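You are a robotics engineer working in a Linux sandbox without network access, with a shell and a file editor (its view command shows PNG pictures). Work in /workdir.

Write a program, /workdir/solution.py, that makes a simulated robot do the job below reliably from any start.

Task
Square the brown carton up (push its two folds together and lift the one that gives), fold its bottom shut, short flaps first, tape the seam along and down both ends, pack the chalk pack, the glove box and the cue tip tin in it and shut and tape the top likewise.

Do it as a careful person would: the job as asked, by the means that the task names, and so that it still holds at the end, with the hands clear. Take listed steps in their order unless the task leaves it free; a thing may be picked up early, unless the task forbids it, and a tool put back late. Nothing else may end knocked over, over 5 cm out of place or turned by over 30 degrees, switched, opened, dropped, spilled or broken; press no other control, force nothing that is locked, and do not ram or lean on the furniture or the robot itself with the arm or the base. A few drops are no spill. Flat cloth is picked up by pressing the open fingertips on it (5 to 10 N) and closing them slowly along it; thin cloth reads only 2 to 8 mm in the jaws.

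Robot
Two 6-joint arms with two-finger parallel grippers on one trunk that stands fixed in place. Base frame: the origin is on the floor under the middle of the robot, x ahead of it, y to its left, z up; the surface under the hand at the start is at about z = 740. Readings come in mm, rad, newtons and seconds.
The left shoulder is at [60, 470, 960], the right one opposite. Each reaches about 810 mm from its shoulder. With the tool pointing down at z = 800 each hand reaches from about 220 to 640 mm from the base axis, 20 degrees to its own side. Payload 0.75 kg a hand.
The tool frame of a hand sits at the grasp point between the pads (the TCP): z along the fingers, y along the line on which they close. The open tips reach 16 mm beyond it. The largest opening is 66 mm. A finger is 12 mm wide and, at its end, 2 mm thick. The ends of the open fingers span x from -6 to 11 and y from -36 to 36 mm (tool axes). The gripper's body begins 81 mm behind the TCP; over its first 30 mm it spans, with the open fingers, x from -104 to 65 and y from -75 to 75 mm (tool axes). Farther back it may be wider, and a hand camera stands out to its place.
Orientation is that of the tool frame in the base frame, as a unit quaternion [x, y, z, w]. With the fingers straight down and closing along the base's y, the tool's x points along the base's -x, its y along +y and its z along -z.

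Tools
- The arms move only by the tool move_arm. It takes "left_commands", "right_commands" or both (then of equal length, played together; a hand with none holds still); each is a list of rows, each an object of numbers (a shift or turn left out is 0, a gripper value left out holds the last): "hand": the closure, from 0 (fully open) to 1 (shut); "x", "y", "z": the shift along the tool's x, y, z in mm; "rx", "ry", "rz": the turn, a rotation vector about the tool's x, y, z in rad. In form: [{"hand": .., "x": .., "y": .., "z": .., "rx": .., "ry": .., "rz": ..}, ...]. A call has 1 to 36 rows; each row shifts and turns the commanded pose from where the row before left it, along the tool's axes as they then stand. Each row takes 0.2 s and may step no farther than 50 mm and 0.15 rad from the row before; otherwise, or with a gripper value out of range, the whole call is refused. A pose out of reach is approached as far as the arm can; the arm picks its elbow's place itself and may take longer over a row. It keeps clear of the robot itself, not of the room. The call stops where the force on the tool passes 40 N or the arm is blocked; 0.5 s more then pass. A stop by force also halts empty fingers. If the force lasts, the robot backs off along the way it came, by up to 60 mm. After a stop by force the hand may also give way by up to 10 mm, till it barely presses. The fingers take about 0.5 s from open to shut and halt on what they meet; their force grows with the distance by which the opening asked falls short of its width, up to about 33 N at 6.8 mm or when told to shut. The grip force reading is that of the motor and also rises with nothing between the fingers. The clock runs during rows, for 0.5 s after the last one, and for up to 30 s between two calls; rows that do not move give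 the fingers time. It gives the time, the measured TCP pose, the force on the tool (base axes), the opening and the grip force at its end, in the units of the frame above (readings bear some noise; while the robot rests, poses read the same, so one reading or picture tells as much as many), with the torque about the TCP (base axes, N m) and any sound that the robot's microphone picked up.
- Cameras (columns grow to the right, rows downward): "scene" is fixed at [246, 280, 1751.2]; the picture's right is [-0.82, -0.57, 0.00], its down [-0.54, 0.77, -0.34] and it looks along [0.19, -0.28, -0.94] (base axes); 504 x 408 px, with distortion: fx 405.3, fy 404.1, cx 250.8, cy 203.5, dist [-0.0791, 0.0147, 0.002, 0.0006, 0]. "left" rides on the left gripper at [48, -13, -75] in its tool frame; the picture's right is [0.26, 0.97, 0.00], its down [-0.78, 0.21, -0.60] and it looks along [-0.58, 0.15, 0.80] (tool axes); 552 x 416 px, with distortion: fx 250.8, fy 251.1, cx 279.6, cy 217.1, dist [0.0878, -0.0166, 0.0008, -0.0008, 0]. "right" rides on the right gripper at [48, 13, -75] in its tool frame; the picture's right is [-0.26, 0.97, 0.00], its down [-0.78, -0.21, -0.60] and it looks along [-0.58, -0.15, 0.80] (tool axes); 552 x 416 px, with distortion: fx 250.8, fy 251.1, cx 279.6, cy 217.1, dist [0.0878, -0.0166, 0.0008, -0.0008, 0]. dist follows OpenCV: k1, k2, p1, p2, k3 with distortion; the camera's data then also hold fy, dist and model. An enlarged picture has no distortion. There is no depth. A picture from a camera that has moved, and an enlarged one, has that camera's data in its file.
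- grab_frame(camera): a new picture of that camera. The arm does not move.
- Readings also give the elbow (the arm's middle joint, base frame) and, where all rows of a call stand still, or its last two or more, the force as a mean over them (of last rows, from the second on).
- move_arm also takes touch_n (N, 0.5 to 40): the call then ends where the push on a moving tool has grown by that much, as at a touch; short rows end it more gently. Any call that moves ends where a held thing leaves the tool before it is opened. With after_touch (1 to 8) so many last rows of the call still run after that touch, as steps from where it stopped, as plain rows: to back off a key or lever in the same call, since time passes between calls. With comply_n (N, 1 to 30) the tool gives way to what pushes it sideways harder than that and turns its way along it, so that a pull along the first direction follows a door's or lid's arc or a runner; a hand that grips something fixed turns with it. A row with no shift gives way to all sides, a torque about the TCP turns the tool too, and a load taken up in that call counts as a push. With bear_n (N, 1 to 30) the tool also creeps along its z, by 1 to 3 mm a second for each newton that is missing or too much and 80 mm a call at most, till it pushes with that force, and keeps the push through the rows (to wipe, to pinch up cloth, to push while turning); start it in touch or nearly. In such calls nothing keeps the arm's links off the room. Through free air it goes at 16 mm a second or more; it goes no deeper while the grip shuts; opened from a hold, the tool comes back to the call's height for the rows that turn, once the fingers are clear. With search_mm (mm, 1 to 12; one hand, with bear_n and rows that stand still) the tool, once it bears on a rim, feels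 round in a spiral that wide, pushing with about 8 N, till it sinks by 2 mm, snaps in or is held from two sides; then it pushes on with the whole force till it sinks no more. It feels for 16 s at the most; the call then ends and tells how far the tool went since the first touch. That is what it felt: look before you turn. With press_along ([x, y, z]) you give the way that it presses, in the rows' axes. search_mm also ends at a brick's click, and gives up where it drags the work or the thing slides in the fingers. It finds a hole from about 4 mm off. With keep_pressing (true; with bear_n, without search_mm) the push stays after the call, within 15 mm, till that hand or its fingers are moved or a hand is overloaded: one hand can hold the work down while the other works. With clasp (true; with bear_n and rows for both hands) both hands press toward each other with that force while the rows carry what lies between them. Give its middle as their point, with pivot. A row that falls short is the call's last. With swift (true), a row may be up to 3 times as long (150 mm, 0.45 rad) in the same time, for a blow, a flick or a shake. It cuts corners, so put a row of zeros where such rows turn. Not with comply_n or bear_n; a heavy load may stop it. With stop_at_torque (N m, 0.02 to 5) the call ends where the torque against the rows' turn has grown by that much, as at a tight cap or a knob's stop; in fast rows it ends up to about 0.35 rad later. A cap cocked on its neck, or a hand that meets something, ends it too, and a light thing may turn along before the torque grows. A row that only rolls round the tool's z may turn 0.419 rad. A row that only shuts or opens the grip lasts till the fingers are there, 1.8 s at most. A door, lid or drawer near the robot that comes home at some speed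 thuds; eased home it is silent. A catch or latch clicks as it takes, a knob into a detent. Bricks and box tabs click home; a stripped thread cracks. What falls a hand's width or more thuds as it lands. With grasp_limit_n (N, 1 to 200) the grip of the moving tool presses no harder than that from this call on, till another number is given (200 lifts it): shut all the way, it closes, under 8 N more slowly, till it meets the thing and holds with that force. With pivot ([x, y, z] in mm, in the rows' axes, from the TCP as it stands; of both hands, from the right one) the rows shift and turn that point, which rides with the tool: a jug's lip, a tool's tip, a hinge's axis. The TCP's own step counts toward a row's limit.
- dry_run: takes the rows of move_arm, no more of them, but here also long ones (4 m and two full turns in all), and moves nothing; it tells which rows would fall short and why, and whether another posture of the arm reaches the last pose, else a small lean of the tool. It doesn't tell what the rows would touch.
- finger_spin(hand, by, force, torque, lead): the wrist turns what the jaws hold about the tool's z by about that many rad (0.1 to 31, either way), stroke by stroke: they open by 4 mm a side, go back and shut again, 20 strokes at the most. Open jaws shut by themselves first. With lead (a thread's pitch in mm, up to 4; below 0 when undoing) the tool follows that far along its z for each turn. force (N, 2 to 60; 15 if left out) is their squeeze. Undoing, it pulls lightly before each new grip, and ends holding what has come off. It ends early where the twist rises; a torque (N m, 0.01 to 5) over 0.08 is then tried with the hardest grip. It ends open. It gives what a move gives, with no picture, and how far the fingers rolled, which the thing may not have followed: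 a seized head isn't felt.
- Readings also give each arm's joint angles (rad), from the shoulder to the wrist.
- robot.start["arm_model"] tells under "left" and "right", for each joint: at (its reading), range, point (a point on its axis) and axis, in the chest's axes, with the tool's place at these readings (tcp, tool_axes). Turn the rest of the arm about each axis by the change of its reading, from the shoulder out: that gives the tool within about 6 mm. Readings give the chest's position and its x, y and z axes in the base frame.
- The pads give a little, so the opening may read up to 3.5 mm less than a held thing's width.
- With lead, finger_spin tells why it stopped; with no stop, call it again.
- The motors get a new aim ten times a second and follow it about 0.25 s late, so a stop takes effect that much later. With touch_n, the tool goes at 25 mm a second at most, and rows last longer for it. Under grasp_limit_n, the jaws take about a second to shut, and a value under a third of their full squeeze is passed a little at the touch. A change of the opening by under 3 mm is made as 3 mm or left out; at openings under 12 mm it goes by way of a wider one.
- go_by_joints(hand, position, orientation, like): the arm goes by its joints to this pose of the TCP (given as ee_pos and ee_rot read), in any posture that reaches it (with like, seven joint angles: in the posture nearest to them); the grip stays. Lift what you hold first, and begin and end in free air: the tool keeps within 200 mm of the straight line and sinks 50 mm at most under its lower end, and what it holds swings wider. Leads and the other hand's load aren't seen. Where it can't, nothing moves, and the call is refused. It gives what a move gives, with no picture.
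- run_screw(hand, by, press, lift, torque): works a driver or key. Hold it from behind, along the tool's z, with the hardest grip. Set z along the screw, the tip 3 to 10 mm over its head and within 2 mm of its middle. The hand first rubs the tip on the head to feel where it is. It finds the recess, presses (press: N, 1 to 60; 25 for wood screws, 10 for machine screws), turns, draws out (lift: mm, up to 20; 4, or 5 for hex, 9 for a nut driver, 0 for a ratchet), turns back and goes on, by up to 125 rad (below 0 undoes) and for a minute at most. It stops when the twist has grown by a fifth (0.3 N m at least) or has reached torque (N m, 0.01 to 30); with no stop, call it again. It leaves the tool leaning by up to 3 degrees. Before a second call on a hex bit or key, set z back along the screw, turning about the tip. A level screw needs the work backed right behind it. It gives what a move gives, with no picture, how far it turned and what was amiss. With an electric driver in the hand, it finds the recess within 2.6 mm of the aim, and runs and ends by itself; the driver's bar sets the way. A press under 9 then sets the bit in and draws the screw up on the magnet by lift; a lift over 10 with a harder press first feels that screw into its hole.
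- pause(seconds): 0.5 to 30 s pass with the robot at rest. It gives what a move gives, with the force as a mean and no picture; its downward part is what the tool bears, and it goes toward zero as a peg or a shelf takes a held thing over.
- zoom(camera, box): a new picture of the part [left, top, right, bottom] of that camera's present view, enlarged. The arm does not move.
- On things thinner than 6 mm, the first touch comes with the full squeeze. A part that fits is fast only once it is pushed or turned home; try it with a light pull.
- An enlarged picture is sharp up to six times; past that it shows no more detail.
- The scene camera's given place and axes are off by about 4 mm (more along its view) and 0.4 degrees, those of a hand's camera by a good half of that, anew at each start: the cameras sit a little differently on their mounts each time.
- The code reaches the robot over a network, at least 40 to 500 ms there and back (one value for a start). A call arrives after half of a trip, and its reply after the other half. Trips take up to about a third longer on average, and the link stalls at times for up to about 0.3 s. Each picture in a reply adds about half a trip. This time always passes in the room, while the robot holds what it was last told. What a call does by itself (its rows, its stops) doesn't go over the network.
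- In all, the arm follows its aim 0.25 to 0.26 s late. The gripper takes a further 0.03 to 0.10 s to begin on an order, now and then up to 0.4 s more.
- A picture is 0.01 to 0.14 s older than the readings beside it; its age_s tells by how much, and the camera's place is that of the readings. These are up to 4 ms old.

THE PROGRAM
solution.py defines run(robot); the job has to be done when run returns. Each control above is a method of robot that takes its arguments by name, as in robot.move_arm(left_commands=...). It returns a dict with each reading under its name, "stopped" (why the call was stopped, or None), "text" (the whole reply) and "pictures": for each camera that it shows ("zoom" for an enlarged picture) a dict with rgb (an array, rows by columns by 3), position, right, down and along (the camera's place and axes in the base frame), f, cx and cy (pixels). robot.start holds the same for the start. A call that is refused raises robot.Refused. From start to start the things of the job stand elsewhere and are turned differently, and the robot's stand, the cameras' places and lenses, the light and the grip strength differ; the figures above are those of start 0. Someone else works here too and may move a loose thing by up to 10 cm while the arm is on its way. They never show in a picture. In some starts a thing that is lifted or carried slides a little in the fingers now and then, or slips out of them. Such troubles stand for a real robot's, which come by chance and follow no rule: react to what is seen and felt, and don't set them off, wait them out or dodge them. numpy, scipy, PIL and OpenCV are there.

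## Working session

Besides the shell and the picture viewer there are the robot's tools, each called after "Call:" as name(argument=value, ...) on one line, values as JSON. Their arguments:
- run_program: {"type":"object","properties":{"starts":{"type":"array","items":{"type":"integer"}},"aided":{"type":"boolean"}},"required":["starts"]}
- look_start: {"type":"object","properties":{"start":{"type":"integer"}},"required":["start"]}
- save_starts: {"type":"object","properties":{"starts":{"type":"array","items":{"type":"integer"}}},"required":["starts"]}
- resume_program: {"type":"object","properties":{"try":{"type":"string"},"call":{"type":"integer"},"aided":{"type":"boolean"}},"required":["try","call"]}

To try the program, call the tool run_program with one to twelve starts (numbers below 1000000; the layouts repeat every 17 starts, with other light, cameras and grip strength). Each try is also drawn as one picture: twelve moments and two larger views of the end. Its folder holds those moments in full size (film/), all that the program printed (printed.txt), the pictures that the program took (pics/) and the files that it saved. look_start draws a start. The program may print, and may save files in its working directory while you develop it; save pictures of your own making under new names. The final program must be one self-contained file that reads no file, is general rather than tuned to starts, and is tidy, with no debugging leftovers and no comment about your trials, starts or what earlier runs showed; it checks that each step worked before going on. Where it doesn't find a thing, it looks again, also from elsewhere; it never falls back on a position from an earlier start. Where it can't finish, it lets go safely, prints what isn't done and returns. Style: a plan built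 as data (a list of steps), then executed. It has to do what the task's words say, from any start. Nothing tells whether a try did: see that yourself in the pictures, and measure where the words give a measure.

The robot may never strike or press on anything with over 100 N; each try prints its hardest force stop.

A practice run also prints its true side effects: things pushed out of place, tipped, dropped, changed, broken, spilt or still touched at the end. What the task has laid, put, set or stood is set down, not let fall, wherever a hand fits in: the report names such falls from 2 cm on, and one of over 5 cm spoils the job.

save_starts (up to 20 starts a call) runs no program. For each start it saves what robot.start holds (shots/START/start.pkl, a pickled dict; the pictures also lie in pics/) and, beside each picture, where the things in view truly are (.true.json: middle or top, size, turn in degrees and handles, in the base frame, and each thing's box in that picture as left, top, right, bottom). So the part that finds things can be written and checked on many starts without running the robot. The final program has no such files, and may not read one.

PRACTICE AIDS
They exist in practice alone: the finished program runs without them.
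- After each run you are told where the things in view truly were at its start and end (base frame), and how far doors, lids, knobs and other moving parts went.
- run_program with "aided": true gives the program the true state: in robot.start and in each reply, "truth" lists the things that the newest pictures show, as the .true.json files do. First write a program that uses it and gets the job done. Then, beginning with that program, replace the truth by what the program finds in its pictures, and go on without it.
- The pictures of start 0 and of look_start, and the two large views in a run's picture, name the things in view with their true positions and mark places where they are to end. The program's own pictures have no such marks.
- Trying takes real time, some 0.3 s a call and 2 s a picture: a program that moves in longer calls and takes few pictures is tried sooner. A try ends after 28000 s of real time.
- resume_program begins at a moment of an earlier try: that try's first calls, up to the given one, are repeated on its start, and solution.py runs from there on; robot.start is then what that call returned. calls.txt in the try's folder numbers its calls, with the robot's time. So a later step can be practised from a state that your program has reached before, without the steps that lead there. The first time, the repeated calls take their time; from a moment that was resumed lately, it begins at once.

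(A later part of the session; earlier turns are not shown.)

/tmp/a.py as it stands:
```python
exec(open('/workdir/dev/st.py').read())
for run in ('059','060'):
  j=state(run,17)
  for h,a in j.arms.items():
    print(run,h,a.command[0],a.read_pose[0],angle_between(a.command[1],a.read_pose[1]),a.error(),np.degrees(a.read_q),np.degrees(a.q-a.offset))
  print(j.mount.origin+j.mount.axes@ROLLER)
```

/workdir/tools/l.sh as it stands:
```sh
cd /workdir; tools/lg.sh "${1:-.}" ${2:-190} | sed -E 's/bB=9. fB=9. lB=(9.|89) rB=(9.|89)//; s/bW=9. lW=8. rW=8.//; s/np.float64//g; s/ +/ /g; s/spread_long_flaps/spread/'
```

```bash
cd /workdir; wc -l src/*.py; cat tools/mk.sh; cat tools/b.sh; cat dev/a.py; cat dev/wrap.py
```

```text
  236 src/p1_base.py
  512 src/p2_see.py
  253 src/p3_job.py
   66 src/p4_steps.py
  242 src/p5_items.py
  326 src/p6_carton.py
  376 src/p7_tape.py
   68 src/p8_pack.py
   63 src/p9_plan.py
 2142 total
#!/bin/bash
# mk.sh [python lines appended]
cd /workdir; cat src/p*.py dev/wrap.py dev/resume.py > solution.py; for l in "$@"; do if [ -f "$l" ]; then cat "$l"; else echo "$l"; fi >> solution.py; done; python3 -c "import ast;ast.parse(open('solution.py').read())"
#!/bin/bash
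cd /workdir; tools/l.sh "^---|==|Setback|GAVE|EXC|STOP|SHORT|REJECT|ASTRAY|mount|SOUND.*(snap|thud)|trims|None" 150 | sed -E 's/^== ([0-9]+) [a-z].* t=([0-9]+) #([0-9]+)/[\1 #\3]/; s/SOUND heard [0-9.]+//; s/ trims [0-9]+ (res [0-9.]+).*/\1/' | tr '\n' ' ' | sed -E 's/(---|Setback|carton #|STOP|ASTRAY)/\n\1/g; s/ +/ /g'; echo
_travel=Job.travel
def travel(s,**g):
    _travel(s,**g)
    for h in g:
        a=s.arms[h]; e=norm(a.error()); r=angle_between(a.pose()[1],a.aim.R)
        if e>13 or r>2.5: print(f'  ASTRAY {h} #{NC[0]} {a.error()} {r:.1f}',np.degrees(a.read_q).round())
Job.travel=travel
_mg=measure_gun
def measure_gun(job):
    try: _mg(job)
    finally: print('  mount droop',round(job.mount.droop),fs(),'op',job.arms['right'].opening)
_roll=roll
def roll(job,c,way,holder=None,step=6):
    _roll(job,c,way,holder,step); print('  roll',way[-1][:3],job.arms['right'].error(),job.arms['left'].error(),job.arms['right'].opening)
RETRY=True; ATTEMPTS=2

# ======================= dev wrapper
import pickle, base64, io, time, zlib, traceback
np.set_printoptions(precision=1, suppress=True, linewidth=220)
_log=open('log.txt','a'); T={}; J=[None]; NC=[0]
def print(*a): _log.write(' '.join(str(x) for x in a)+'\n'); _log.flush()
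class Proxy:
    def __init__(s,r): s._r=r; s.start=r.start; s.Refused=r.Refused; s.t=r.start.get('clock',0); s.last=r.start
    def __getattr__(s,n):
        f=getattr(s._r,n)
        def g(**k):
            t0=s.t; r=f(**k); NC[0]+=1; s.t=r.get('clock',s.t)
            if 'left_ee_pos' in r: s.last=r
            if r.get('truth'):
                for t in r['truth']: T[t['name']]=dict(t,n=NC[0])
            for key in r:
                if ('sound' in key or 'heard' in key) and r[key]: print('  SOUND',key,s.t,str(r[key])[:100])
            odd=[l for l in r.get('text','').splitlines() if l.strip() and l.split(':')[0] not in r and 'picture' not in l[:30]]
            if odd: open('texts.txt','a').write(f"#{NC[0]} {n} {' | '.join(odd)[:600]}\n")
            if n=='move_arm' and not r.get('stopped') and s.t-t0<0.2*max(len(k.get(h+'_commands',[])) for h in SIDE): print('  SHORT',s.t-t0,r['text'][:900])
            if r.get('stopped'): print('  STOP',s.t,r['stopped'][:250])
            return r
        return g
class _P(pickle.Pickler):
    def persistent_id(s,o):
        if isinstance(o,Proxy): return 'robot'
        if isinstance(o,View): return 'none'
        if isinstance(o,type) and globals().get(o.__name__) is o: return 'c'+o.__name__
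class _U(pickle.Unpickler):
    def persistent_load(s,i): return s.robot if i=='robot' else None if i=='none' else globals()[i[1:]]
def dump(job,i):
    b=io.BytesIO(); _P(b).dump(job); open('states.txt','a').write(f'{i} {NC[0]} {job.robot.t} {base64.b64encode(zlib.compress(b.getvalue())).decode()}\n')
def tstate():
    s=''; c=T.get('brown carton'); n=max([t['n'] for t in T.values()]+[0])
    for k,t in sorted(T.items(),key=lambda v:v[0].split()[::-1]):
        if 'now' in t and t['n']>=n-3 and abs(t['now'])>0.9:
            w=k.split()[2:]; s+=f" {''.join(x[0] if x!='bottom' else 'B' for x in w[:-1])}{'W' if w[-1]=='wall' else ''}={t['now']:.0f}"
    for k in ITEMS:
        t=T.get(k); f=T.get('brown carton')
        if t and f and t['n']>=n-3 and t['centre'][1]<90 and J[0].carton.stance==UPRIGHT:
            s+=f" {k[:2]}{np.r_[J[0].carton.local(np.array(t['centre'])),t['centre'][2]].round()}"
    return s
def tpose(c):
    n=max([t['n'] for t in T.values()]+[0]); g=lambda k:T[k] if k in T and T[k]['n']>=n-3 else None
    f=g('brown carton')
    if not f: return None
    if c.stance==LYING: return np.array([*f['centre'][:2],c.pose[2]+wrap(f['yaw']+90-c.pose[2],180)])
    yaw=c.pose[2]+wrap(f['yaw']-c.pose[2],180); w=heading(yaw+90); p=np.array(f['centre'],float); p=p+w*76.75*np.sign((c.point(0,0,0)-p)@w)
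    return np.array([p[0],p[1],yaw])
def show(tag,hands=SIDE):
    j=J[0]
    for h in hands:
        a=j.arms[h]; print(f"  {tag} t={j.robot.t:.0f} {h[0]} aim{a.aim.p} err{a.error()} re{angle_between(a.pose()[1],a.aim.R):.1f} F{np.array(j.robot.last[h+'_ft_force'])} op{a.opening}")
def snap(tag,target=None,radius=200):
    j=J[0]; j.views(j.carton_middle() if target is None else target,radius,()); t=tpose(j.carton)
    print(f'  {tag} t={j.robot.t:.0f} #{NC[0]}',None if t is None else t,'tilt',T.get('brown carton',{}).get('tilt'),tstate())
_refine=refine; LASTFIT=[None]
def refine(*a,**k): LASTFIT[0]=_refine(*a,**k); return LASTFIT[0]
def fs(): f=LASTFIT[0]; return f'n{f.edges} s{f.share:.2f} d{f.doubt[:3].max():.1f}' if f else ''
_find_carton=find_carton
def find_carton(views,e):
    c=_find_carton(views,e); x=LASTFIT[0].x; t=tpose(e.given(x))
    print(f'  carton #{NC[0]}',x,fs(),'' if c else 'REJECT','err',None if t is None else x[:3]-t,tstate()); return c
_find_thing=find_thing
def find_thing(views,names,g):
    LASTFIT[0]=None; s=_find_thing(views,names,g); name=s.name if s else names[0]; t=T.get('red tape gun' if 'gun' in name else name)
    if t and name==UPTURNED_GUN: t=dict(t,centre=list(np.array(t['centre'])+turn(Z*t['yaw'])@[-152,0,0]),yaw=t['yaw']+180)
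    if t and name==GUN_ON_EDGE: t=dict(t,centre=list(np.array(t['centre'])+turn(Z*t['yaw'])@[37,0,0]))
    x=s.pose if s else None
    print(f'  {name} #{NC[0]}',x,f'm{s.merit/1000:.0f}' if s else fs(),'err',None if x is None or t is None else np.r_[x[:2]-t['centre'][:2],wrap(x[2]-t['yaw'],KINDS[name].period or 1e-6)],'' if x is not None else t and np.array(t['centre'])); return s
_fit_trims=fit_trims
def fit_trims(views,m,c):
    r=_fit_trims(views,m,c); t=tpose(c); print('  trims',len(views),f'res {r[2]:.2f}','err',None if t is None else r[0]-t,r[1]['left'][6:],r[1]['right'][6:]); return r
import json
_view=Job.view
def view(s,camera,box=None):
    v=_view(s,camera,box); open('views.txt','a').write(json.dumps([NC[0],camera,np.median(s.greys[camera] or [np.full(3,135.)],0).tolist(),None if v.joints is None else v.joints.tolist(),v.C.tolist(),v.R.tolist()])+'\n'); return v
Job.view=view
FIRST,LAST=0,99
def run(robot):
    px=Proxy(robot); first=0
    if robot.start.get('clock',0)>0:
        first,NC[0],_,b=RESUME; u=_U(io.BytesIO(zlib.decompress(base64.b64decode(b)))); u.robot=px; job=u.load(); [job.__dict__.setdefault(k,v) for k,v in Job(px).__dict__.items()]; job.view('scene')
    else: job=Job(px)
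    J[0]=job
    for i,step in list(enumerate(PLAN))[first:LAST+1]:
        dump(job,i); print(f'== {i} {step.title} t={px.t:.0f} #{NC[0]}')
        try: ok=carry_out(job,step) if RETRY else step.action(job,*step.arguments) or True
        except Exception: print(" <".join(f.name for f in traceback.extract_tb(__import__("sys").exc_info()[2])[1:]),"\nEXC",traceback.format_exc().splitlines()[-1]); return
        if not ok: print('GAVE UP'); return
    dump(job,i+1); print(f'== end t={px.t:.0f} #{NC[0]}')
RETRY=False
```

```bash
cd /workdir; cat src/p1_base.py
```

```text
"""Square up a flat carton, fold and tape its bottom, pack three things, fold and tape its top.

Lengths are in mm, forces in N, joint angles in rad and all other angles in degrees.
"""
from collections import namedtuple
from contextlib import suppress
from dataclasses import dataclass, field, replace
from functools import lru_cache
from itertools import product

import cv2
import numpy as np
from scipy.spatial.transform import Rotation

X, Y, Z = np.eye(3)
ZERO = np.zeros(3)
SIDE = {"left": 1, "right": -1}
TABLE = 740.0


class Setback(Exception):
    """A step did not go as it should."""


# ---------------------------------------------------------------- geometry

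def cos(degrees):
    return np.cos(np.radians(degrees))


def sin(degrees):
    return np.sin(np.radians(degrees))


def norm(v):
    return float(np.linalg.norm(v))


def unit(v):
    return np.asarray(v, float) / norm(v)


def cross(a, b):
    return np.array([a[1] * b[2] - a[2] * b[1], a[2] * b[0] - a[0] * b[2], a[0] * b[1] - a[1] * b[0]])


def heading(degrees):
    return np.array([cos(degrees), sin(degrees), 0.0])


def wrap(degrees, period=360):
    return (degrees + period / 2) % period - period / 2


def turn(vector):
    """The rotation by a rotation vector given in degrees."""
    return cv2.Rodrigues(np.radians(np.asarray(vector, float)))[0]


def angle_between(A, B):
    return np.degrees(np.arccos(np.clip((np.trace(A.T @ B) - 1) / 2, -1, 1)))


def frame(z, x):
    """The axes with the given z whose x is as near to the given one as can be."""
    z = unit(z)
    y = unit(cross(z, x))
    return np.column_stack([cross(y, z), y, z])


def leaning(towards, degrees):
    """The direction of fingers that point down and lean their tips that far towards a side."""
    return towards * sin(degrees) - Z * cos(degrees)


# ---------------------------------------------------------------- kinematics

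UPPER_ARM, FOREARM, HAND = np.array([59.55, 0.0, 300.0]), 300.0, 199.7
JOINT_LOW = np.radians([-175, -104, 22, -175, 6, -175])
JOINT_HIGH = np.radians([175, 70, 178, 175, 126, 175])
JOINT_STIFFNESS = np.array([80.0, 450, 350, 60, 90, 15])
JOINT_FRICTION = np.array([0.004, 0.0095, 0.009, 0.004, 0.004, 0.007])
JOINT_SAG = np.array([0, 0.0355, 0.038, 0.11, 0.075, 0])


def shoulder(hand):
    return np.array([60.0, 470.0 * SIDE[hand], 960.0])


def about_y(a):
    c, s = np.cos(a), np.sin(a)
    return np.array([[c, 0, s], [0, 1, 0], [-s, 0, c]])


def about_z(a):
    c, s = np.cos(a), np.sin(a)
    return np.array([[c, -s, 0], [s, c, 0], [0, 0, 1]])


def chain(hand, q):
    """The tool's place and axes, and a point on each joint's axis with that axis."""
    waist = about_z(q[0])
    forearm = waist @ about_y(q[1] + q[2])
    rolled = forearm @ about_z(q[3])
    R = rolled @ about_y(q[4]) @ about_z(q[5])
    base = shoulder(hand)
    elbow = base + waist @ about_y(q[1]) @ UPPER_ARM
    wrist = elbow + FOREARM * forearm[:, 2]
    axes = [Z, waist[:, 1], waist[:, 1], forearm[:, 2], rolled[:, 1], R[:, 2]]
    return wrist + HAND * R[:, 2], R, [base, base, elbow, wrist, wrist, wrist], axes


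def forward(hand, q):
    return chain(hand, q)[:2]


def inverse(hand, p, R):
    """The joint angles for a tool pose; out of reach, the elbow leaves its range."""
    d = p - HAND * R[:, 2] - shoulder(hand)
    upper, crook = norm(UPPER_ARM), np.arctan2(UPPER_ARM[0], UPPER_ARM[2])
    bend = np.arccos(np.clip((d @ d - upper ** 2 - FOREARM ** 2) / (2 * upper * FOREARM), -1, 1))
    inner = np.arctan2(FOREARM * np.sin(bend), upper + FOREARM * np.cos(bend))
    arm = [np.arctan2(d[1], d[0]), np.arctan2(norm(d[:2]), d[2]) - inner - crook, bend + crook]
    M = (about_z(arm[0]) @ about_y(arm[1] + arm[2])).T @ R
    return np.array(arm + [np.arctan2(M[1, 2], M[0, 2]), np.arccos(np.clip(M[2, 2], -1, 1)), np.arctan2(M[2, 1], -M[2, 0])])


def joint_margin(q):
    return np.degrees(min((q - JOINT_LOW).min(), (JOINT_HIGH - q).min()))


@dataclass
class Aim:
    """Where the tool's point `at` is to be, the tool's axes, its push there and its closure."""
    p: np.ndarray
    R: np.ndarray
    push: np.ndarray = field(default_factory=ZERO.copy)
    grip: float = None
    at: np.ndarray = field(default_factory=ZERO.copy)

    @property
    def tcp(self):
        return self.p - self.R @ self.at

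    def but(self, shift=ZERO, **changes):
        return replace(self, p=self.p + shift, **changes)

    def towards(self, other, t):
        p = self.tcp + self.R @ other.at
        R = self.R @ Rotation.from_rotvec(Rotation.from_matrix(self.R.T @ other.R).as_rotvec() * t).as_matrix()
        return Aim(p + (other.p - p) * t, R, self.push + (other.push - self.push) * t, other.grip, other.at)

    def rows_to(self, other, step):
        span = max(norm(other.tcp - self.tcp) / step, angle_between(self.R, other.R) / 7,
                   norm(other.push - self.push) / 3, 1)
        return int(np.ceil(span - 1e-6))


class Arm:
    """One arm: turns true tool poses and pushes into rows for its soft, slightly misread joints."""

    def __init__(self, hand, reading):
        self.hand = hand
        self.offset = np.zeros(6)
        self.lag = np.zeros(6)
        self.weight, self.weight_at = 0.0, ZERO
        self.carried = np.zeros((0, 3))
        self.read(reading)
        self.restart()

    def read(self, reading):
        h = self.hand
        self.read_pose = np.array(reading[h + "_ee_pos"], float), Rotation.from_quat(reading[h + "_ee_rot"]).as_matrix()
        self.read_q = inverse(h, *self.read_pose)
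        self.opening, self.angles = reading[h + "_opening"], reading[h + "_joint angles"]

    def restart(self):
        """Go on from where the arm stands; the robot's commanded pose is then known only roughly."""
        self.command, self.anchored = self.read_pose, False
        self.q = self.read_q + self.offset
        self.aim = Aim(*self.pose())

    def trim(self, offset):
        self.q = self.q + offset - self.offset
        self.aim = Aim(*forward(self.hand, self.q))
        self.offset = offset

    def pose(self):
        return forward(self.hand, self.read_q + self.offset)

    def error(self):
        p, R = self.pose()
        return p + R @ self.aim.at - self.aim.p

    def margin(self, q):
        return joint_margin(q - self.offset)

    def joints_for(self, aim):
        return inverse(self.hand, aim.tcp, aim.R)

    def ease(self, aims):
        """How far, in degrees, a path keeps from the joints' limits and from jumps of the wrist."""
        q = self.joints_for(aims[0])
        worst = self.margin(q)
        for a, b in zip(aims, aims[1:]):
            n = a.rows_to(b, 40)
            for k in range(1, n + 1):
                if worst < 0:
                    return worst
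                last, q = q, self.joints_for(a.towards(b, k / n))
                worst = min(worst, self.margin(q), 45 - np.degrees(np.abs(q - last).max()))
        return worst

    def row(self, aim):
        q = self.joints_for(aim)
        if self.margin(q) < -3 or np.abs(q - self.q).max() > 0.8:
            raise Setback(f"the {self.hand} arm cannot reach {np.round(aim.tcp)}")
        self.lag = np.clip(self.lag + (q - self.q) / 0.003, -1, 1)
        self.q, self.aim = q, aim
        p, R, points, axes = chain(self.hand, q)

        def torques(at, force):
            return np.array([axis @ cross(at - point, force) for point, axis in zip(points, axes)]) / 1000

        give = (torques(aim.p, aim.push) + torques(p + R @ self.weight_at, Z * self.weight)) / JOINT_STIFFNESS
        sag = torques(p - R[:, 2] * 120, Z) * JOINT_SAG
        p, R = forward(self.hand, q - self.offset + give + sag + JOINT_FRICTION * self.lag)
        p0, R0 = self.command
        shift, spin = R0.T @ (p - p0), Rotation.from_matrix(R0.T @ R).as_rotvec()
        shift *= 49.5 / max(49.5, norm(shift))
        spin *= 0.149 / max(0.149, norm(spin))
        self.command = p0 + R0 @ shift, R0 @ Rotation.from_rotvec(spin).as_matrix()
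        row = dict(zip(("x", "y", "z", "rx", "ry", "rz"), map(float, [*shift, *spin])))
        if aim.grip is not None:
            row["hand"] = float(aim.grip)
        return row
```

```bash
cd /workdir; cat src/p2_see.py
```

```text
# ---------------------------------------------------------------- shapes

class Boxes:
    """A shape made of boxes: their centres, their axes (as rows) and their half sizes."""

    CORNERS = np.array([[i, j, k] for i in (-1, 1) for j in (-1, 1) for k in (-1, 1)], float)

    def __init__(self, centres, axes, halves):
        self.centres, self.axes, self.halves = (np.asarray(v, float) for v in (centres, axes, halves))

    @classmethod
    def of(cls, parts):
        return cls(*zip(*parts))

    def placed(self, R, origin):
        return Boxes(self.centres @ R.T + origin, self.axes @ R.T, self.halves)

    def corners(self):
        return self.centres[:, None] + (self.CORNERS * self.halves[:, None]) @ self.axes

    def distance(self, points):
        local = np.abs(np.einsum("bij,nbj->nbi", self.axes, points[:, None] - self.centres)) - self.halves
        return float((np.linalg.norm(np.maximum(local, 0), axis=2) + np.minimum(local.max(2), 0)).min())

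    def without(self, box):
        return Boxes(*(np.delete(v, box, 0) for v in (self.centres, self.axes, self.halves)))

    def hit_by(self, origin, rays, reach=np.inf):
        start = np.einsum("bij,bj->bi", self.axes, origin - self.centres)
        step = (rays @ self.axes.reshape(-1, 3).T).reshape(len(rays), len(start), 3) + 1e-12
        a, b = (-self.halves - start) / step, (self.halves - start) / step
        return (np.minimum(np.maximum(a, b).min(2), reach) > np.maximum(np.minimum(a, b).max(2), 0)).any(1)

    def marks(self, spacing):
        """Points along the edges, as the box, the axis of the edge and the place in the box."""
        found = []
        for b, half in enumerate(self.halves):
            for k in np.nonzero(half > 3.5)[0]:
                n = max(2, int(2 * half[k] / spacing))
                for t in ((np.arange(n) + 0.5) / n * 2 - 1) * (half[k] - 2):
                    for s1, s2 in ((1, 1), (1, -1), (-1, 1), (-1, -1)):
                        place = half.copy()
                        place[k], place[k - 1], place[k - 2] = t, s1 * half[k - 1], s2 * half[k - 2]
                        found.append((b, k, place))
        return [np.array(v) for v in zip(*found)]

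    def points(self, box, place):
        return self.centres[box] + np.einsum("ni,nij->nj", place, self.axes[box])


def block(centre, size):
    return [(centre, np.eye(3), np.array(size) / 2)]


def drum(centre, radius, height, n=8):
    half = [radius, radius * np.tan(np.pi / 2 / n), height / 2]
    return [(centre, about_z(np.pi * k / n), half) for k in range(n)]


LENGTH, WIDTH, BOARD, FLAP = 220.0, 150.0, 3.5, 76.0
LONG_CREASE, SHORT_CREASE = 50.75, 46.5


def tube(skew, lower=(0, 0, 0, 0), upper=(0, 0, 0, 0)):
    """The carton round its middle, its length along x; flaps count from -y, +x, +y, -x, inward positive."""
    a, b = X * LENGTH / 2, heading(180 - skew) * WIDTH / 2
    parts = []
    for i, (middle, along) in enumerate(((-b, a), (a, b), (b, -a), (-a, -b))):
        d = unit(along)
        out = cross(d, Z)
        middle = middle + out * BOARD / 2
        crease, half_flap = (SHORT_CREASE, 72.0) if i % 2 else (LONG_CREASE, 107.2)
        parts.append((middle, [d, out, Z], [norm(along) + 0.4, BOARD / 2, crease]))
        for end, angle in ((-Z, lower[i]), (Z, upper[i])):
            u = end * cos(angle) - out * sin(angle)
            parts.append((middle + end * crease + u * FLAP / 2, [d, cross(u, d), u], [half_flap, BOARD / 2, FLAP / 2]))
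    return Boxes.of(parts)


LYING, INVERTED, UPRIGHT = "lying", "inverted", "upright"
MIDDLE = {INVERTED: 126.25, UPRIGHT: 52.5}


@dataclass
class Carton:
    """The carton's stance, pose, skew and upper flaps.

    Lying, the pose is that of the wall it lies on, with the open ends along the heading;
    else it is that of its middle, with the seam along the heading.
    """
    stance: str
    pose: np.ndarray
    skew: float = 90.0
    flaps: tuple = (0, 0, 0, 0)
    taped: bool = False

    @property
    def axes(self):
        return heading(self.pose[2]), heading(self.pose[2] + 90)

    @property
    def crease(self):
        return TABLE + MIDDLE[self.stance] + LONG_CREASE

    def point(self, along, across, z):
        ahead, left = self.axes
        return np.array([self.pose[0], self.pose[1], z]) + ahead * along + left * across

    def local(self, point):
        return np.array([(point - self.point(0, 0, 0)) @ axis for axis in self.axes])

    def numbers(self):
        return np.array([*self.pose, self.skew, *self.flaps], float)

    def given(self, numbers):
        return replace(self, pose=np.array(numbers[:3]), skew=numbers[3], flaps=tuple(numbers[4:]))

    def shape(self):
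        if self.stance == LYING:
            middle = Z * BOARD + (Z * sin(self.skew) - Y * cos(self.skew)) * WIDTH / 2
            return on_table(tube(self.skew).placed(np.column_stack([Y, Z, X]), middle), self.pose)
        lower = (90 if self.stance == UPRIGHT else 0,) * 4
        return on_table(tube(self.skew, lower, self.flaps).placed(np.eye(3), Z * MIDDLE[self.stance]), self.pose)


GUN_MIDDLE = 28.5
HANDLE = np.array([-76.0, -17, GUN_MIDDLE])
UPTURNED_SAG = 9.0
ROLL_MIDDLE, ROLL_RADIUS = np.array([36, 9, GUN_MIDDLE]), 53.5
TAPE_ROLL = drum(ROLL_MIDDLE, ROLL_RADIUS, 48)


def gun_handle(length):
    """So much of the rounded handle as lies next to the roll."""
    middle = (-24 - length / 2, -17, GUN_MIDDLE)
    return block(middle, (length, 24, 24)) + block(middle, (length - 2, 18, 30))


def upturned(parts):
    """Parts of the gun turned over about the line on which the fingers close on its handle, which then sinks."""
    return Boxes.of(parts).placed(np.eye(3), -HANDLE).placed(turn(Y * 184.5), HANDLE - Z * UPTURNED_SAG)


def on_edge(parts):
    """Parts of the gun standing on its roll and the handle's tail, the roll over the origin."""
    return Boxes.of(parts).placed(np.eye(3), -ROLL_MIDDLE).placed(turn(-Y * 20.6) @ turn(-X * 90), Z * ROLL_RADIUS)


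# Each colour is one or more ranges: middle hue, half their width and least saturation.
CARD = ((30.5, 7.5, 0.32),)
RED = ((2, 9, 0.3),)
WARM = ((15, 27, 0.25),)
ORANGE = ((17.5, 5.5, 0.38), (21, 6, 0.79))
GREEN = ((130, 30, 0.28),)
BLUE = ((218, 22, 0.28),)

Kind = namedtuple("Kind", "colour shape size period")
CHALK, GLOVE, TIN = "chalk pack", "glove box", "cue tip tin"
GUN, UPTURNED_GUN, GUN_ON_EDGE = "tape gun", "upturned tape gun", "tape gun on edge"
KINDS = {
    CHALK: Kind(BLUE, Boxes.of(block((0, 0, 13), (96, 49, 26))), (96, 49, 26), 180),
    GLOVE: Kind(GREEN, Boxes.of(block((0, 0, 16), (80, 44, 32))), (80, 44, 32), 180),
    TIN: Kind(ORANGE, Boxes.of(drum((0, 0, 20), 25.3, 8, 6)), (51, 51, 24), 0),
    GUN: Kind(WARM, Boxes.of(TAPE_ROLL + gun_handle(129)), (307, 125, 58), 360),
    UPTURNED_GUN: Kind(WARM, upturned(TAPE_ROLL + gun_handle(129)), (307, 125, 58), 360),
    GUN_ON_EDGE: Kind(WARM, on_edge(TAPE_ROLL + gun_handle(129)), (280, 58, 160), 360),
}
# The tape roll's colour is too like the card's to search by, so the gun is sought by what shows of its red hub and handle.
SOUGHT = {
    **KINDS,
    GUN: Kind(RED, Boxes.of(drum((36, 9, 50), 38, 6) + gun_handle(129)), (240, 76, 58), 360),
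    UPTURNED_GUN: Kind(RED, upturned(block((-101, -17, GUN_MIDDLE), (102, 23, 24)) + block((36, 33, 5), (46, 22, 4))), (240, 60, 58), 360),
    GUN_ON_EDGE: Kind(RED, on_edge(gun_handle(129)), (129, 60, 50), 360),
}


def on_table(shape, pose):
    return shape.placed(turn(Z * pose[2]), [pose[0], pose[1], TABLE])


# ---------------------------------------------------------------- seeing

def ramp(v):
    return np.clip(v, 0, 1)


def tint(rgb, colour):
    """How surely, from 0 to 1, white-balanced pixels are of a colour."""
    hue, saturation, value = np.moveaxis(cv2.cvtColor(rgb, cv2.COLOR_RGB2HSV), -1, 0)
    depth = np.max([np.minimum((half - np.abs(wrap(hue - middle))) / 2, (saturation - least) / 0.08)
                    for middle, half, least in colour], 0)
    return ramp(depth + 0.5) * ramp((value - 0.22) / 0.12)


def table_grey(rgb):
    rgb = rgb[::2, ::2].reshape(-1, 3) + 2.0
    grey = (np.ptp(np.log(rgb), axis=1) < 0.16) & (rgb.mean(1) > 65)
    return np.median(rgb[grey], 0) if grey.sum() > 1500 else None


Match = namedtuple("Match", "box place ray normal pixel")


class View:
    """A picture, undistorted and white-balanced, with the place of its camera."""

    def __init__(self, camera, picture, white, joints):
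        self.camera, self.joints = camera, joints
        self.f, self.centre = picture["f"], np.array([picture["cx"], picture["cy"]])
        rgb = np.ascontiguousarray(picture["rgb"])
        if picture.get("dist") is not None:
            given, wanted = (np.array([[self.f, 0, self.centre[0]], [0, fy, self.centre[1]], [0, 0, 1]])
                             for fy in (picture.get("fy", self.f), self.f))
            rgb = cv2.undistort(rgb, given, np.array(picture["dist"], float), None, wanted)
        self.rgb = (cv2.GaussianBlur(rgb.astype(np.float32), (0, 0), 0.5) + 2) / np.float32(white)
        self.size = np.array(rgb.shape[1::-1])
        u, _, v = np.linalg.svd(np.column_stack([picture["right"], picture["down"], picture["along"]]))
        self.given = self.C, self.R = np.array(picture["position"], float), u @ v
        self.dusk = 0.38
        self.votes = {}

    def lit(self, rgb):
        """Pixels darker than `dusk` may be the robot, so they say nothing about what is behind."""
        return ramp((rgb.mean(-1) - self.dusk) / 0.12)

    def corrected(self, trim):
        """The camera's true place, from six numbers for its mount and six for its arm's joints."""
        C, R = self.given
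        if self.joints is None:
            return C + trim[:3], turn(trim[3:6]) @ R
        p0, R0 = forward(self.camera, self.joints)
        p1, R1 = forward(self.camera, self.joints + np.radians(trim[6:]))
        return p1 + R1 @ (R0.T @ (C - p0) + trim[:3]), R1 @ turn(trim[3:6]) @ R0.T @ R

    def pixels(self, rays):
        return np.clip(self.centre + self.f * rays[..., :2] / np.maximum(rays[..., 2:], 1e-3), -8000, 8000)

    def project(self, points):
        return self.pixels((points - self.C) @ self.R)

    def sample(self, pixels):
        return cv2.remap(self.rgb, pixels.astype(np.float32), None, cv2.INTER_LINEAR, borderValue=(0.01,) * 3)

    def vote(self, colour):
        """Per pixel: for the colour (1), against it (-1) or silent (0)."""
        if colour not in self.votes:
            own = cv2.morphologyEx(tint(self.rgb, colour), cv2.MORPH_CLOSE, np.ones((3, 3)))
            self.votes[colour] = own - (1 - own) * self.lit(self.rgb)
        return self.votes[colour]

    def cover(self, corners, colour):
        """The votes within a shape's outline and the outline's area, both in square mm."""
        rays = (corners - self.C) @ self.R
        pixels = self.pixels(rays)
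        low = np.clip(pixels.min((0, 1)), 0, self.size).astype(int)
        high = np.clip(pixels.max((0, 1)) + 2, 0, self.size).astype(int)
        if (high <= low).any():
            return np.zeros(2)
        mask = np.zeros((high - low)[::-1], np.uint8)
        for box in np.round((pixels - low) * 8).astype(np.int32):
            cv2.fillConvexPoly(mask, cv2.convexHull(box), 1, shift=3)
        area = cv2.countNonZero(mask) * (max(rays[..., 2].mean(), 50) / self.f) ** 2
        return area * np.array([cv2.mean(self.vote(colour)[low[1]:high[1], low[0]:high[0]], mask)[0], 1])

    def blobs(self, colour, height, least):
        """Where patches of a colour would lie if they were at that height."""
        _, _, stats, middles = cv2.connectedComponentsWithStats((self.vote(colour) > 0.5).astype(np.uint8))
        for area, middle in zip(stats[1:, 4], middles[1:]):
            ray = self.R @ np.append((middle - self.centre) / self.f, 1)
            depth = (height - self.C[2]) / min(ray[2], -1e-3)
            if area > 12 and area * (depth / self.f) ** 2 > least:
                yield self.C + ray * depth

    def contrast(self, points, directions):
        """How plainly, from 0 to 1, the picture shows an edge of the given direction at each point."""
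        pixels = self.project(points)
        along = self.project(points + directions) - pixels
        along /= np.linalg.norm(along, axis=1)[:, None] + 1e-9
        across = along[:, ::-1] * [-1, 1]
        rows = [np.log(0.06 + self.sample(pixels[:, None] + along[:, None] * s + across[:, None] * np.arange(-3, 4)[:, None]))
                for s in (-3, 0, 3)]
        steps = np.array([row[:, 2:] - row[:, :-2] for row in rows])
        steady = np.linalg.norm(steps.mean(0), axis=2) - 1.5 * np.linalg.norm(steps.std(0), axis=2)
        return ramp(steady.max(1) / 0.1)

    def match(self, shape, marks, colour, reach, camera):
        """Finds the picture's colour edges within so many pixels of the shape's outline."""
        (box, axis, place), (C, R) = marks, camera
        ray = shape.points(box, place) - C
        ray /= np.linalg.norm(ray, axis=1)[:, None]
        normal = np.cross(ray, shape.axes[box, axis])
        slant, pixels = np.linalg.norm(normal, axis=1), self.pixels(ray @ R)
        k = np.nonzero((slant > 0.3) & (pixels > 4).all(1) & (pixels < self.size - 5).all(1))[0]
        ray, normal = ray[k], normal[k] / slant[k, None]
        ahead, behind = (shape.hit_by(C, ray + s / self.f * normal) for s in (0.15, -0.15))
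        normal[ahead] *= -1
        k, ray, normal = (v[ahead != behind] for v in (k, ray, normal))
        bold = shape.hit_by(C, ray - 4 / self.f * normal) & ~shape.hit_by(C, ray + 5 / self.f * normal)
        k, ray, normal = k[bold], ray[bold] @ R, normal[bold] @ R
        pixel = ray[:, 2] ** 1.5 / self.f
        if not len(k):
            return Match(box[k], place[k], ray, normal, pixel)
        t = np.arange(-reach - 4, reach + 4.1, 0.5)
        rgb = self.sample(self.pixels(ray[:, None] + normal[:, None] * (t * pixel[:, None])[..., None]))
        own = tint(rgb, colour)
        inside, outside = (np.cumsum(np.pad(v, ((0, 0), (1, 0))), 1) for v in (own, (1 - own) * self.lit(rgb)))
        j = np.arange(8, len(t) - 8)
        clear = (inside[:, j - 1] - inside[:, j - 8]) * (outside[:, j + 9] - outside[:, j + 2]) / 49
        best = (clear * (1 - 0.25 * (t[j] / reach) ** 2)).argmax(1)
        rows = np.arange(len(k))
        across = (rgb - rgb.mean(2, keepdims=True))[rows[:, None], j[best][:, None] + np.arange(-7, 8)]
        fall = np.einsum("nij,nj->ni", across[:, :-1] - across[:, 1:], across[:, :4].mean(1) - across[:, -4:].mean(1))
        fall = np.maximum(fall, 0) ** 2 + 1e-12
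        shift = t[j[best]] + fall @ np.arange(-3.25, 3.5, 0.5) / fall.sum(1)
        ray = ray + normal * (shift * pixel)[:, None]
        good = clear[rows, best] > 0.55
        return Match(box[k][good], place[k][good], ray[good], normal[good], pixel[good])


def misfit(camera, shape, match):
    """How many pixels the shape's outline lies outside the matched edges."""
    ray = (shape.points(match.box, match.place) - camera[0]) @ camera[1]
    return ((ray / np.linalg.norm(ray, axis=1)[:, None] - match.ray) * match.normal).sum(1) / match.pixel


def least_squares(residuals, x, prior, spread, scale, rounds):
    """Robust Gauss-Newton with a Gaussian prior; gives the estimate and its standard deviations."""
    stiffness = np.diag((2 * scale / np.asarray(spread, float)) ** 2)
    for _ in range(rounds):
        r = residuals(x)
        J = np.column_stack([(residuals(x + 1e-3 * e) - r) / 1e-3 for e in np.eye(len(x))])
        w = 1 / (1 + (r / scale) ** 2)
        H = J.T @ (J * w[:, None]) + stiffness
        x = x - np.linalg.solve(H, J.T @ (w * r) + stiffness @ (x - prior))
    return x, 2 * scale * np.sqrt(np.diag(np.linalg.inv(H)))


def cover(views, shape, colour):
    corners = shape.corners()
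    return sum(view.cover(corners, colour) for view in views)


def climb(views, build, colour, x, steps, halvings):
    """Pattern search for the parameters whose outlines hold most of the colour and least else."""
    x, steps = np.array(x, float), np.array(steps, float)
    best = cover(views, build(x), colour)[0]
    for _ in range(halvings):
        for _ in range(12):
            before = best
            for move in np.diag(steps)[steps > 0]:
                for trial in (x + move, x - move):
                    score = cover(views, build(trial), colour)[0]
                    if score > best + 1:
                        x, best = trial, score
                        break
            if best == before:
                break
        steps /= 2
    return x, best


Fit = namedtuple("Fit", "x doubt edges share matches")


def refine(views, build, colour, x, spread, reaches=(8, 4, 3), spacing=9, nudge=0.25):
    """Fits the parameters to the colour edges; counts the edges that agree and their share of those found.

    Each camera may turn a little as well, since none is placed exactly.
    """
    n, build = len(x), lru_cache(2)(build)
    prior = x = np.concatenate([x, np.zeros(2 * len(views))])
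    spread = np.concatenate([spread, np.full(2 * len(views), nudge)])
    marks = build(tuple(x[:n])).marks(spacing)

    def cameras(trial):
        return [(view.C, view.R @ turn([*angles, 0])) for view, angles in zip(views, trial[n:].reshape(-1, 2))]

    def residuals(trial):
        shape = build(tuple(trial[:n]))
        return np.concatenate([misfit(camera, shape, match) for camera, match in zip(cameras(trial), matches)])

    for reach in reaches:
        matches = [view.match(build(tuple(x[:n])), marks, colour, reach, camera) for view, camera in zip(views, cameras(x))]
        x, doubt = least_squares(residuals, x, prior, spread, reach / 5, 3)
    agree = np.abs(residuals(x)) < 1.5
    return Fit(x[:n], doubt[:n], int(agree.sum()), agree.sum() / max(1, len(agree)), matches)


def search(views, kind, guess):
    """The rough poses at which a kind of thing explains much of its colour in the views that show any, the best first."""
    anchor = kind.shape.centres[0] * [1, 1, 0]
    shape = kind.shape.placed(np.eye(3), -anchor)

    def build(x):
        return on_table(shape, x)

    seeds, showing = [], []
    for view in views:
        blobs = [p for p in view.blobs(kind.colour, TABLE + 0.8 * kind.size[2], 0.15 * kind.size[1] ** 2)
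                 if 200 < p[0] < 800 and abs(p[1]) < 800]
        showing += [view] * bool(blobs)
        for p in blobs:
            seeds += [p] * all(norm(p - s) > 30 for s in seeds)
    starts = [(p[0], p[1], yaw) for p in seeds for yaw in range(0, max(kind.period, 1), 60)]
    starts += [guess + turn(Z * guess[2]) @ anchor] if seeds and guess is not None else []
    steps = np.array([kind.size[1] / 4, kind.size[1] / 4, 16 * bool(kind.period)])
    peaks, poses = sorted((climb(showing, build, kind.colour, s, steps, 3) for s in starts), key=lambda peak: -peak[1]), []
    for x, score in peaks:
        if not poses or score > 0.5 * peaks[0][1] and len(poses) < 2 and abs(wrap(x[2] - poses[0][2], kind.period or 1)) > 120:
            x, _ = climb(showing, build, kind.colour, x, steps / 4, 3)
            poses.append(x - turn(Z * x[2]) @ anchor)
    return poses


Sighting = namedtuple("Sighting", "merit name pose")


def sightings(views, name, guess):
    """The poses (x, y, yaw) at which a loose thing's outline fits the views."""
    kind, sought = KINDS[name], SOUGHT[name]
    for x in search(views, sought, guess):
        fit = refine(views, lambda x: on_table(kind.shape, x), kind.colour, x, (10, 10, 10 if kind.period else 0.01), spacing=4)
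        seen = max(view.cover(on_table(sought.shape, fit.x).corners(), sought.colour)[0] for view in views)
        whole = len({box for match in fit.matches for box in match.box}) / len(kind.shape.centres)
        if fit.edges >= 15 and fit.share >= 0.6 and fit.doubt.max() <= 4 and seen >= 0.3 * sought.size[1] ** 2 and whole >= 0.5:
            yield Sighting(fit.edges * seen, name, np.array([fit.x[0], fit.x[1], wrap(fit.x[2], kind.period or 360)]))


def find_thing(views, names, guesses):
    """The best sighting of a thing that may lie in any of the ways named, or None."""
    found = [sighting for name in names for sighting in sightings(views, name, guesses.get(name))]
    return max(found, key=lambda sighting: sighting.merit, default=None)


def has_moved(views, name, pose):
    """Whether views from close by, which tell little along a long thing, show it away from its pose."""
    kind = KINDS[name]
    shifts = [np.abs((seen - pose) @ turn(Z * pose[2])) for seen in search(views, SOUGHT[name], pose)]
    return all(along > min(kind.size[0] / 3, 32) or across > 14 or abs(wrap(spin, kind.period or 1)) > 12
               for along, across, spin in shifts)


FLAP_ANGLES = np.arange(-60, 121, 3)
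FLAP_RIM = np.array([(a, 1, 0) for a in np.linspace(-0.85, 0.85, 10)]
                    + [(a, b, 0) for a in (-1, 1) for b in np.linspace(-0.4, 0.8, 6)])


def flap_evidence(views, carton, i):
    """For each angle, how well the views show the free edges of an upper flap standing so."""
    box, points, directions = 3 * i + 2, [], []
    for angle in FLAP_ANGLES:
        shape = replace(carton, flaps=(angle,) * 4).shape()
        axes = shape.axes[box][[0, 2, 1]]
        points.append(shape.centres[box] + FLAP_RIM * shape.halves[box][[0, 2, 1]] @ axes)
        directions.append(axes[(FLAP_RIM[:, 1] < 1).astype(int)])
    points, directions, rest = np.vstack(points), np.vstack(directions), carton.shape().without(box)
    votes = sum((view.contrast(points, directions) - 0.3) * ~rest.hit_by(view.C, points - view.C, 0.995) for view in views)
    return votes.reshape(len(FLAP_ANGLES), -1).sum(1)


def with_flaps_seen(views, carton):
    """The carton with each upper flap at the angle that the views support best."""
    for i in (0, 2) * 2 if min(carton.flaps[0::2]) > 35 else (0, 2, 1, 3) * 2:
        merit = flap_evidence(views, carton, i) - np.minimum(np.abs(FLAP_ANGLES - carton.flaps[i]) / 12, 3)
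        carton = replace(carton, flaps=carton.flaps[:i] + (FLAP_ANGLES[merit.argmax()],) + carton.flaps[i + 1:])
    return carton


def find_carton(views, expected):
    """The carton near where and how it is expected, or None."""
    def build(x):
        return expected.given(x).shape()

    standing = expected.stance != LYING
    skew = 0 if standing or expected.skew < 10 else 8
    x, _ = climb(views, build, CARD, expected.numbers(), (20, 20, 8, skew, 0, 0, 0, 0), 5)
    spread = (10, 10, 5, 3 if standing else 0.05 + skew) + (0.01 if expected.taped else 4,) * 4
    fit = refine(views, build, CARD, x, spread)
    if standing and not expected.taped:
        x = with_flaps_seen(views, expected.given(np.r_[fit.x[:4], x[4:]])).numbers()
        fit = refine(views, build, CARD, x, spread[:4] + (1.5,) * 4)
    if fit.edges < 50 or fit.share < 0.7 or fit.doubt[:3].max() > 4.5:
        return None
    return expected.given(fit.x)


def edges_of(view, shape):
    """Matches a shape in a view whose camera is only roughly placed; None if it does not fit well."""
    def build(x):
        return shape.placed(np.eye(3), np.array(x[:3]) - view.C).placed(turn(x[3:]), view.C)

    fit = refine([view], build, CARD, np.zeros(6), (20, 20, 20, 6, 6, 6), (30, 16, 8, 4, 3))
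    return fit.matches[0] if fit.edges >= 50 and fit.share > 0.85 else None


def fit_trims(views, matches, carton):
    """Finds the cameras' mounts, the joints' offsets and the flat carton's pose that explain all edges."""
    arm = [2, 2, 3, 0.25, 0.25, 0.25, 3, 3, 3, 3, 3, 3]
    spread = [50, 50, 10] + [5, 5, 7, 0.5, 0.5, 0.5] + arm + arm
    parts = {"scene": slice(3, 9), "left": slice(9, 21), "right": slice(21, 33)}
    x = prior = np.concatenate([carton.pose, np.zeros(30)])
    flat = replace(carton, pose=ZERO).shape().placed(np.eye(3), -Z * TABLE)

    def residuals(trial):
        shape = on_table(flat, trial)
        return np.concatenate([misfit(v.corrected(trial[parts[v.camera]]), shape, m) for v, m in zip(views, matches)])

    for scale, rounds in ((4, 3), (2, 1), (0.6, 3)):
        x, _ = least_squares(residuals, x, prior, spread, scale, rounds)
    return x[:3], {camera: x[part] for camera, part in parts.items()}, np.median(np.abs(residuals(x)))
```

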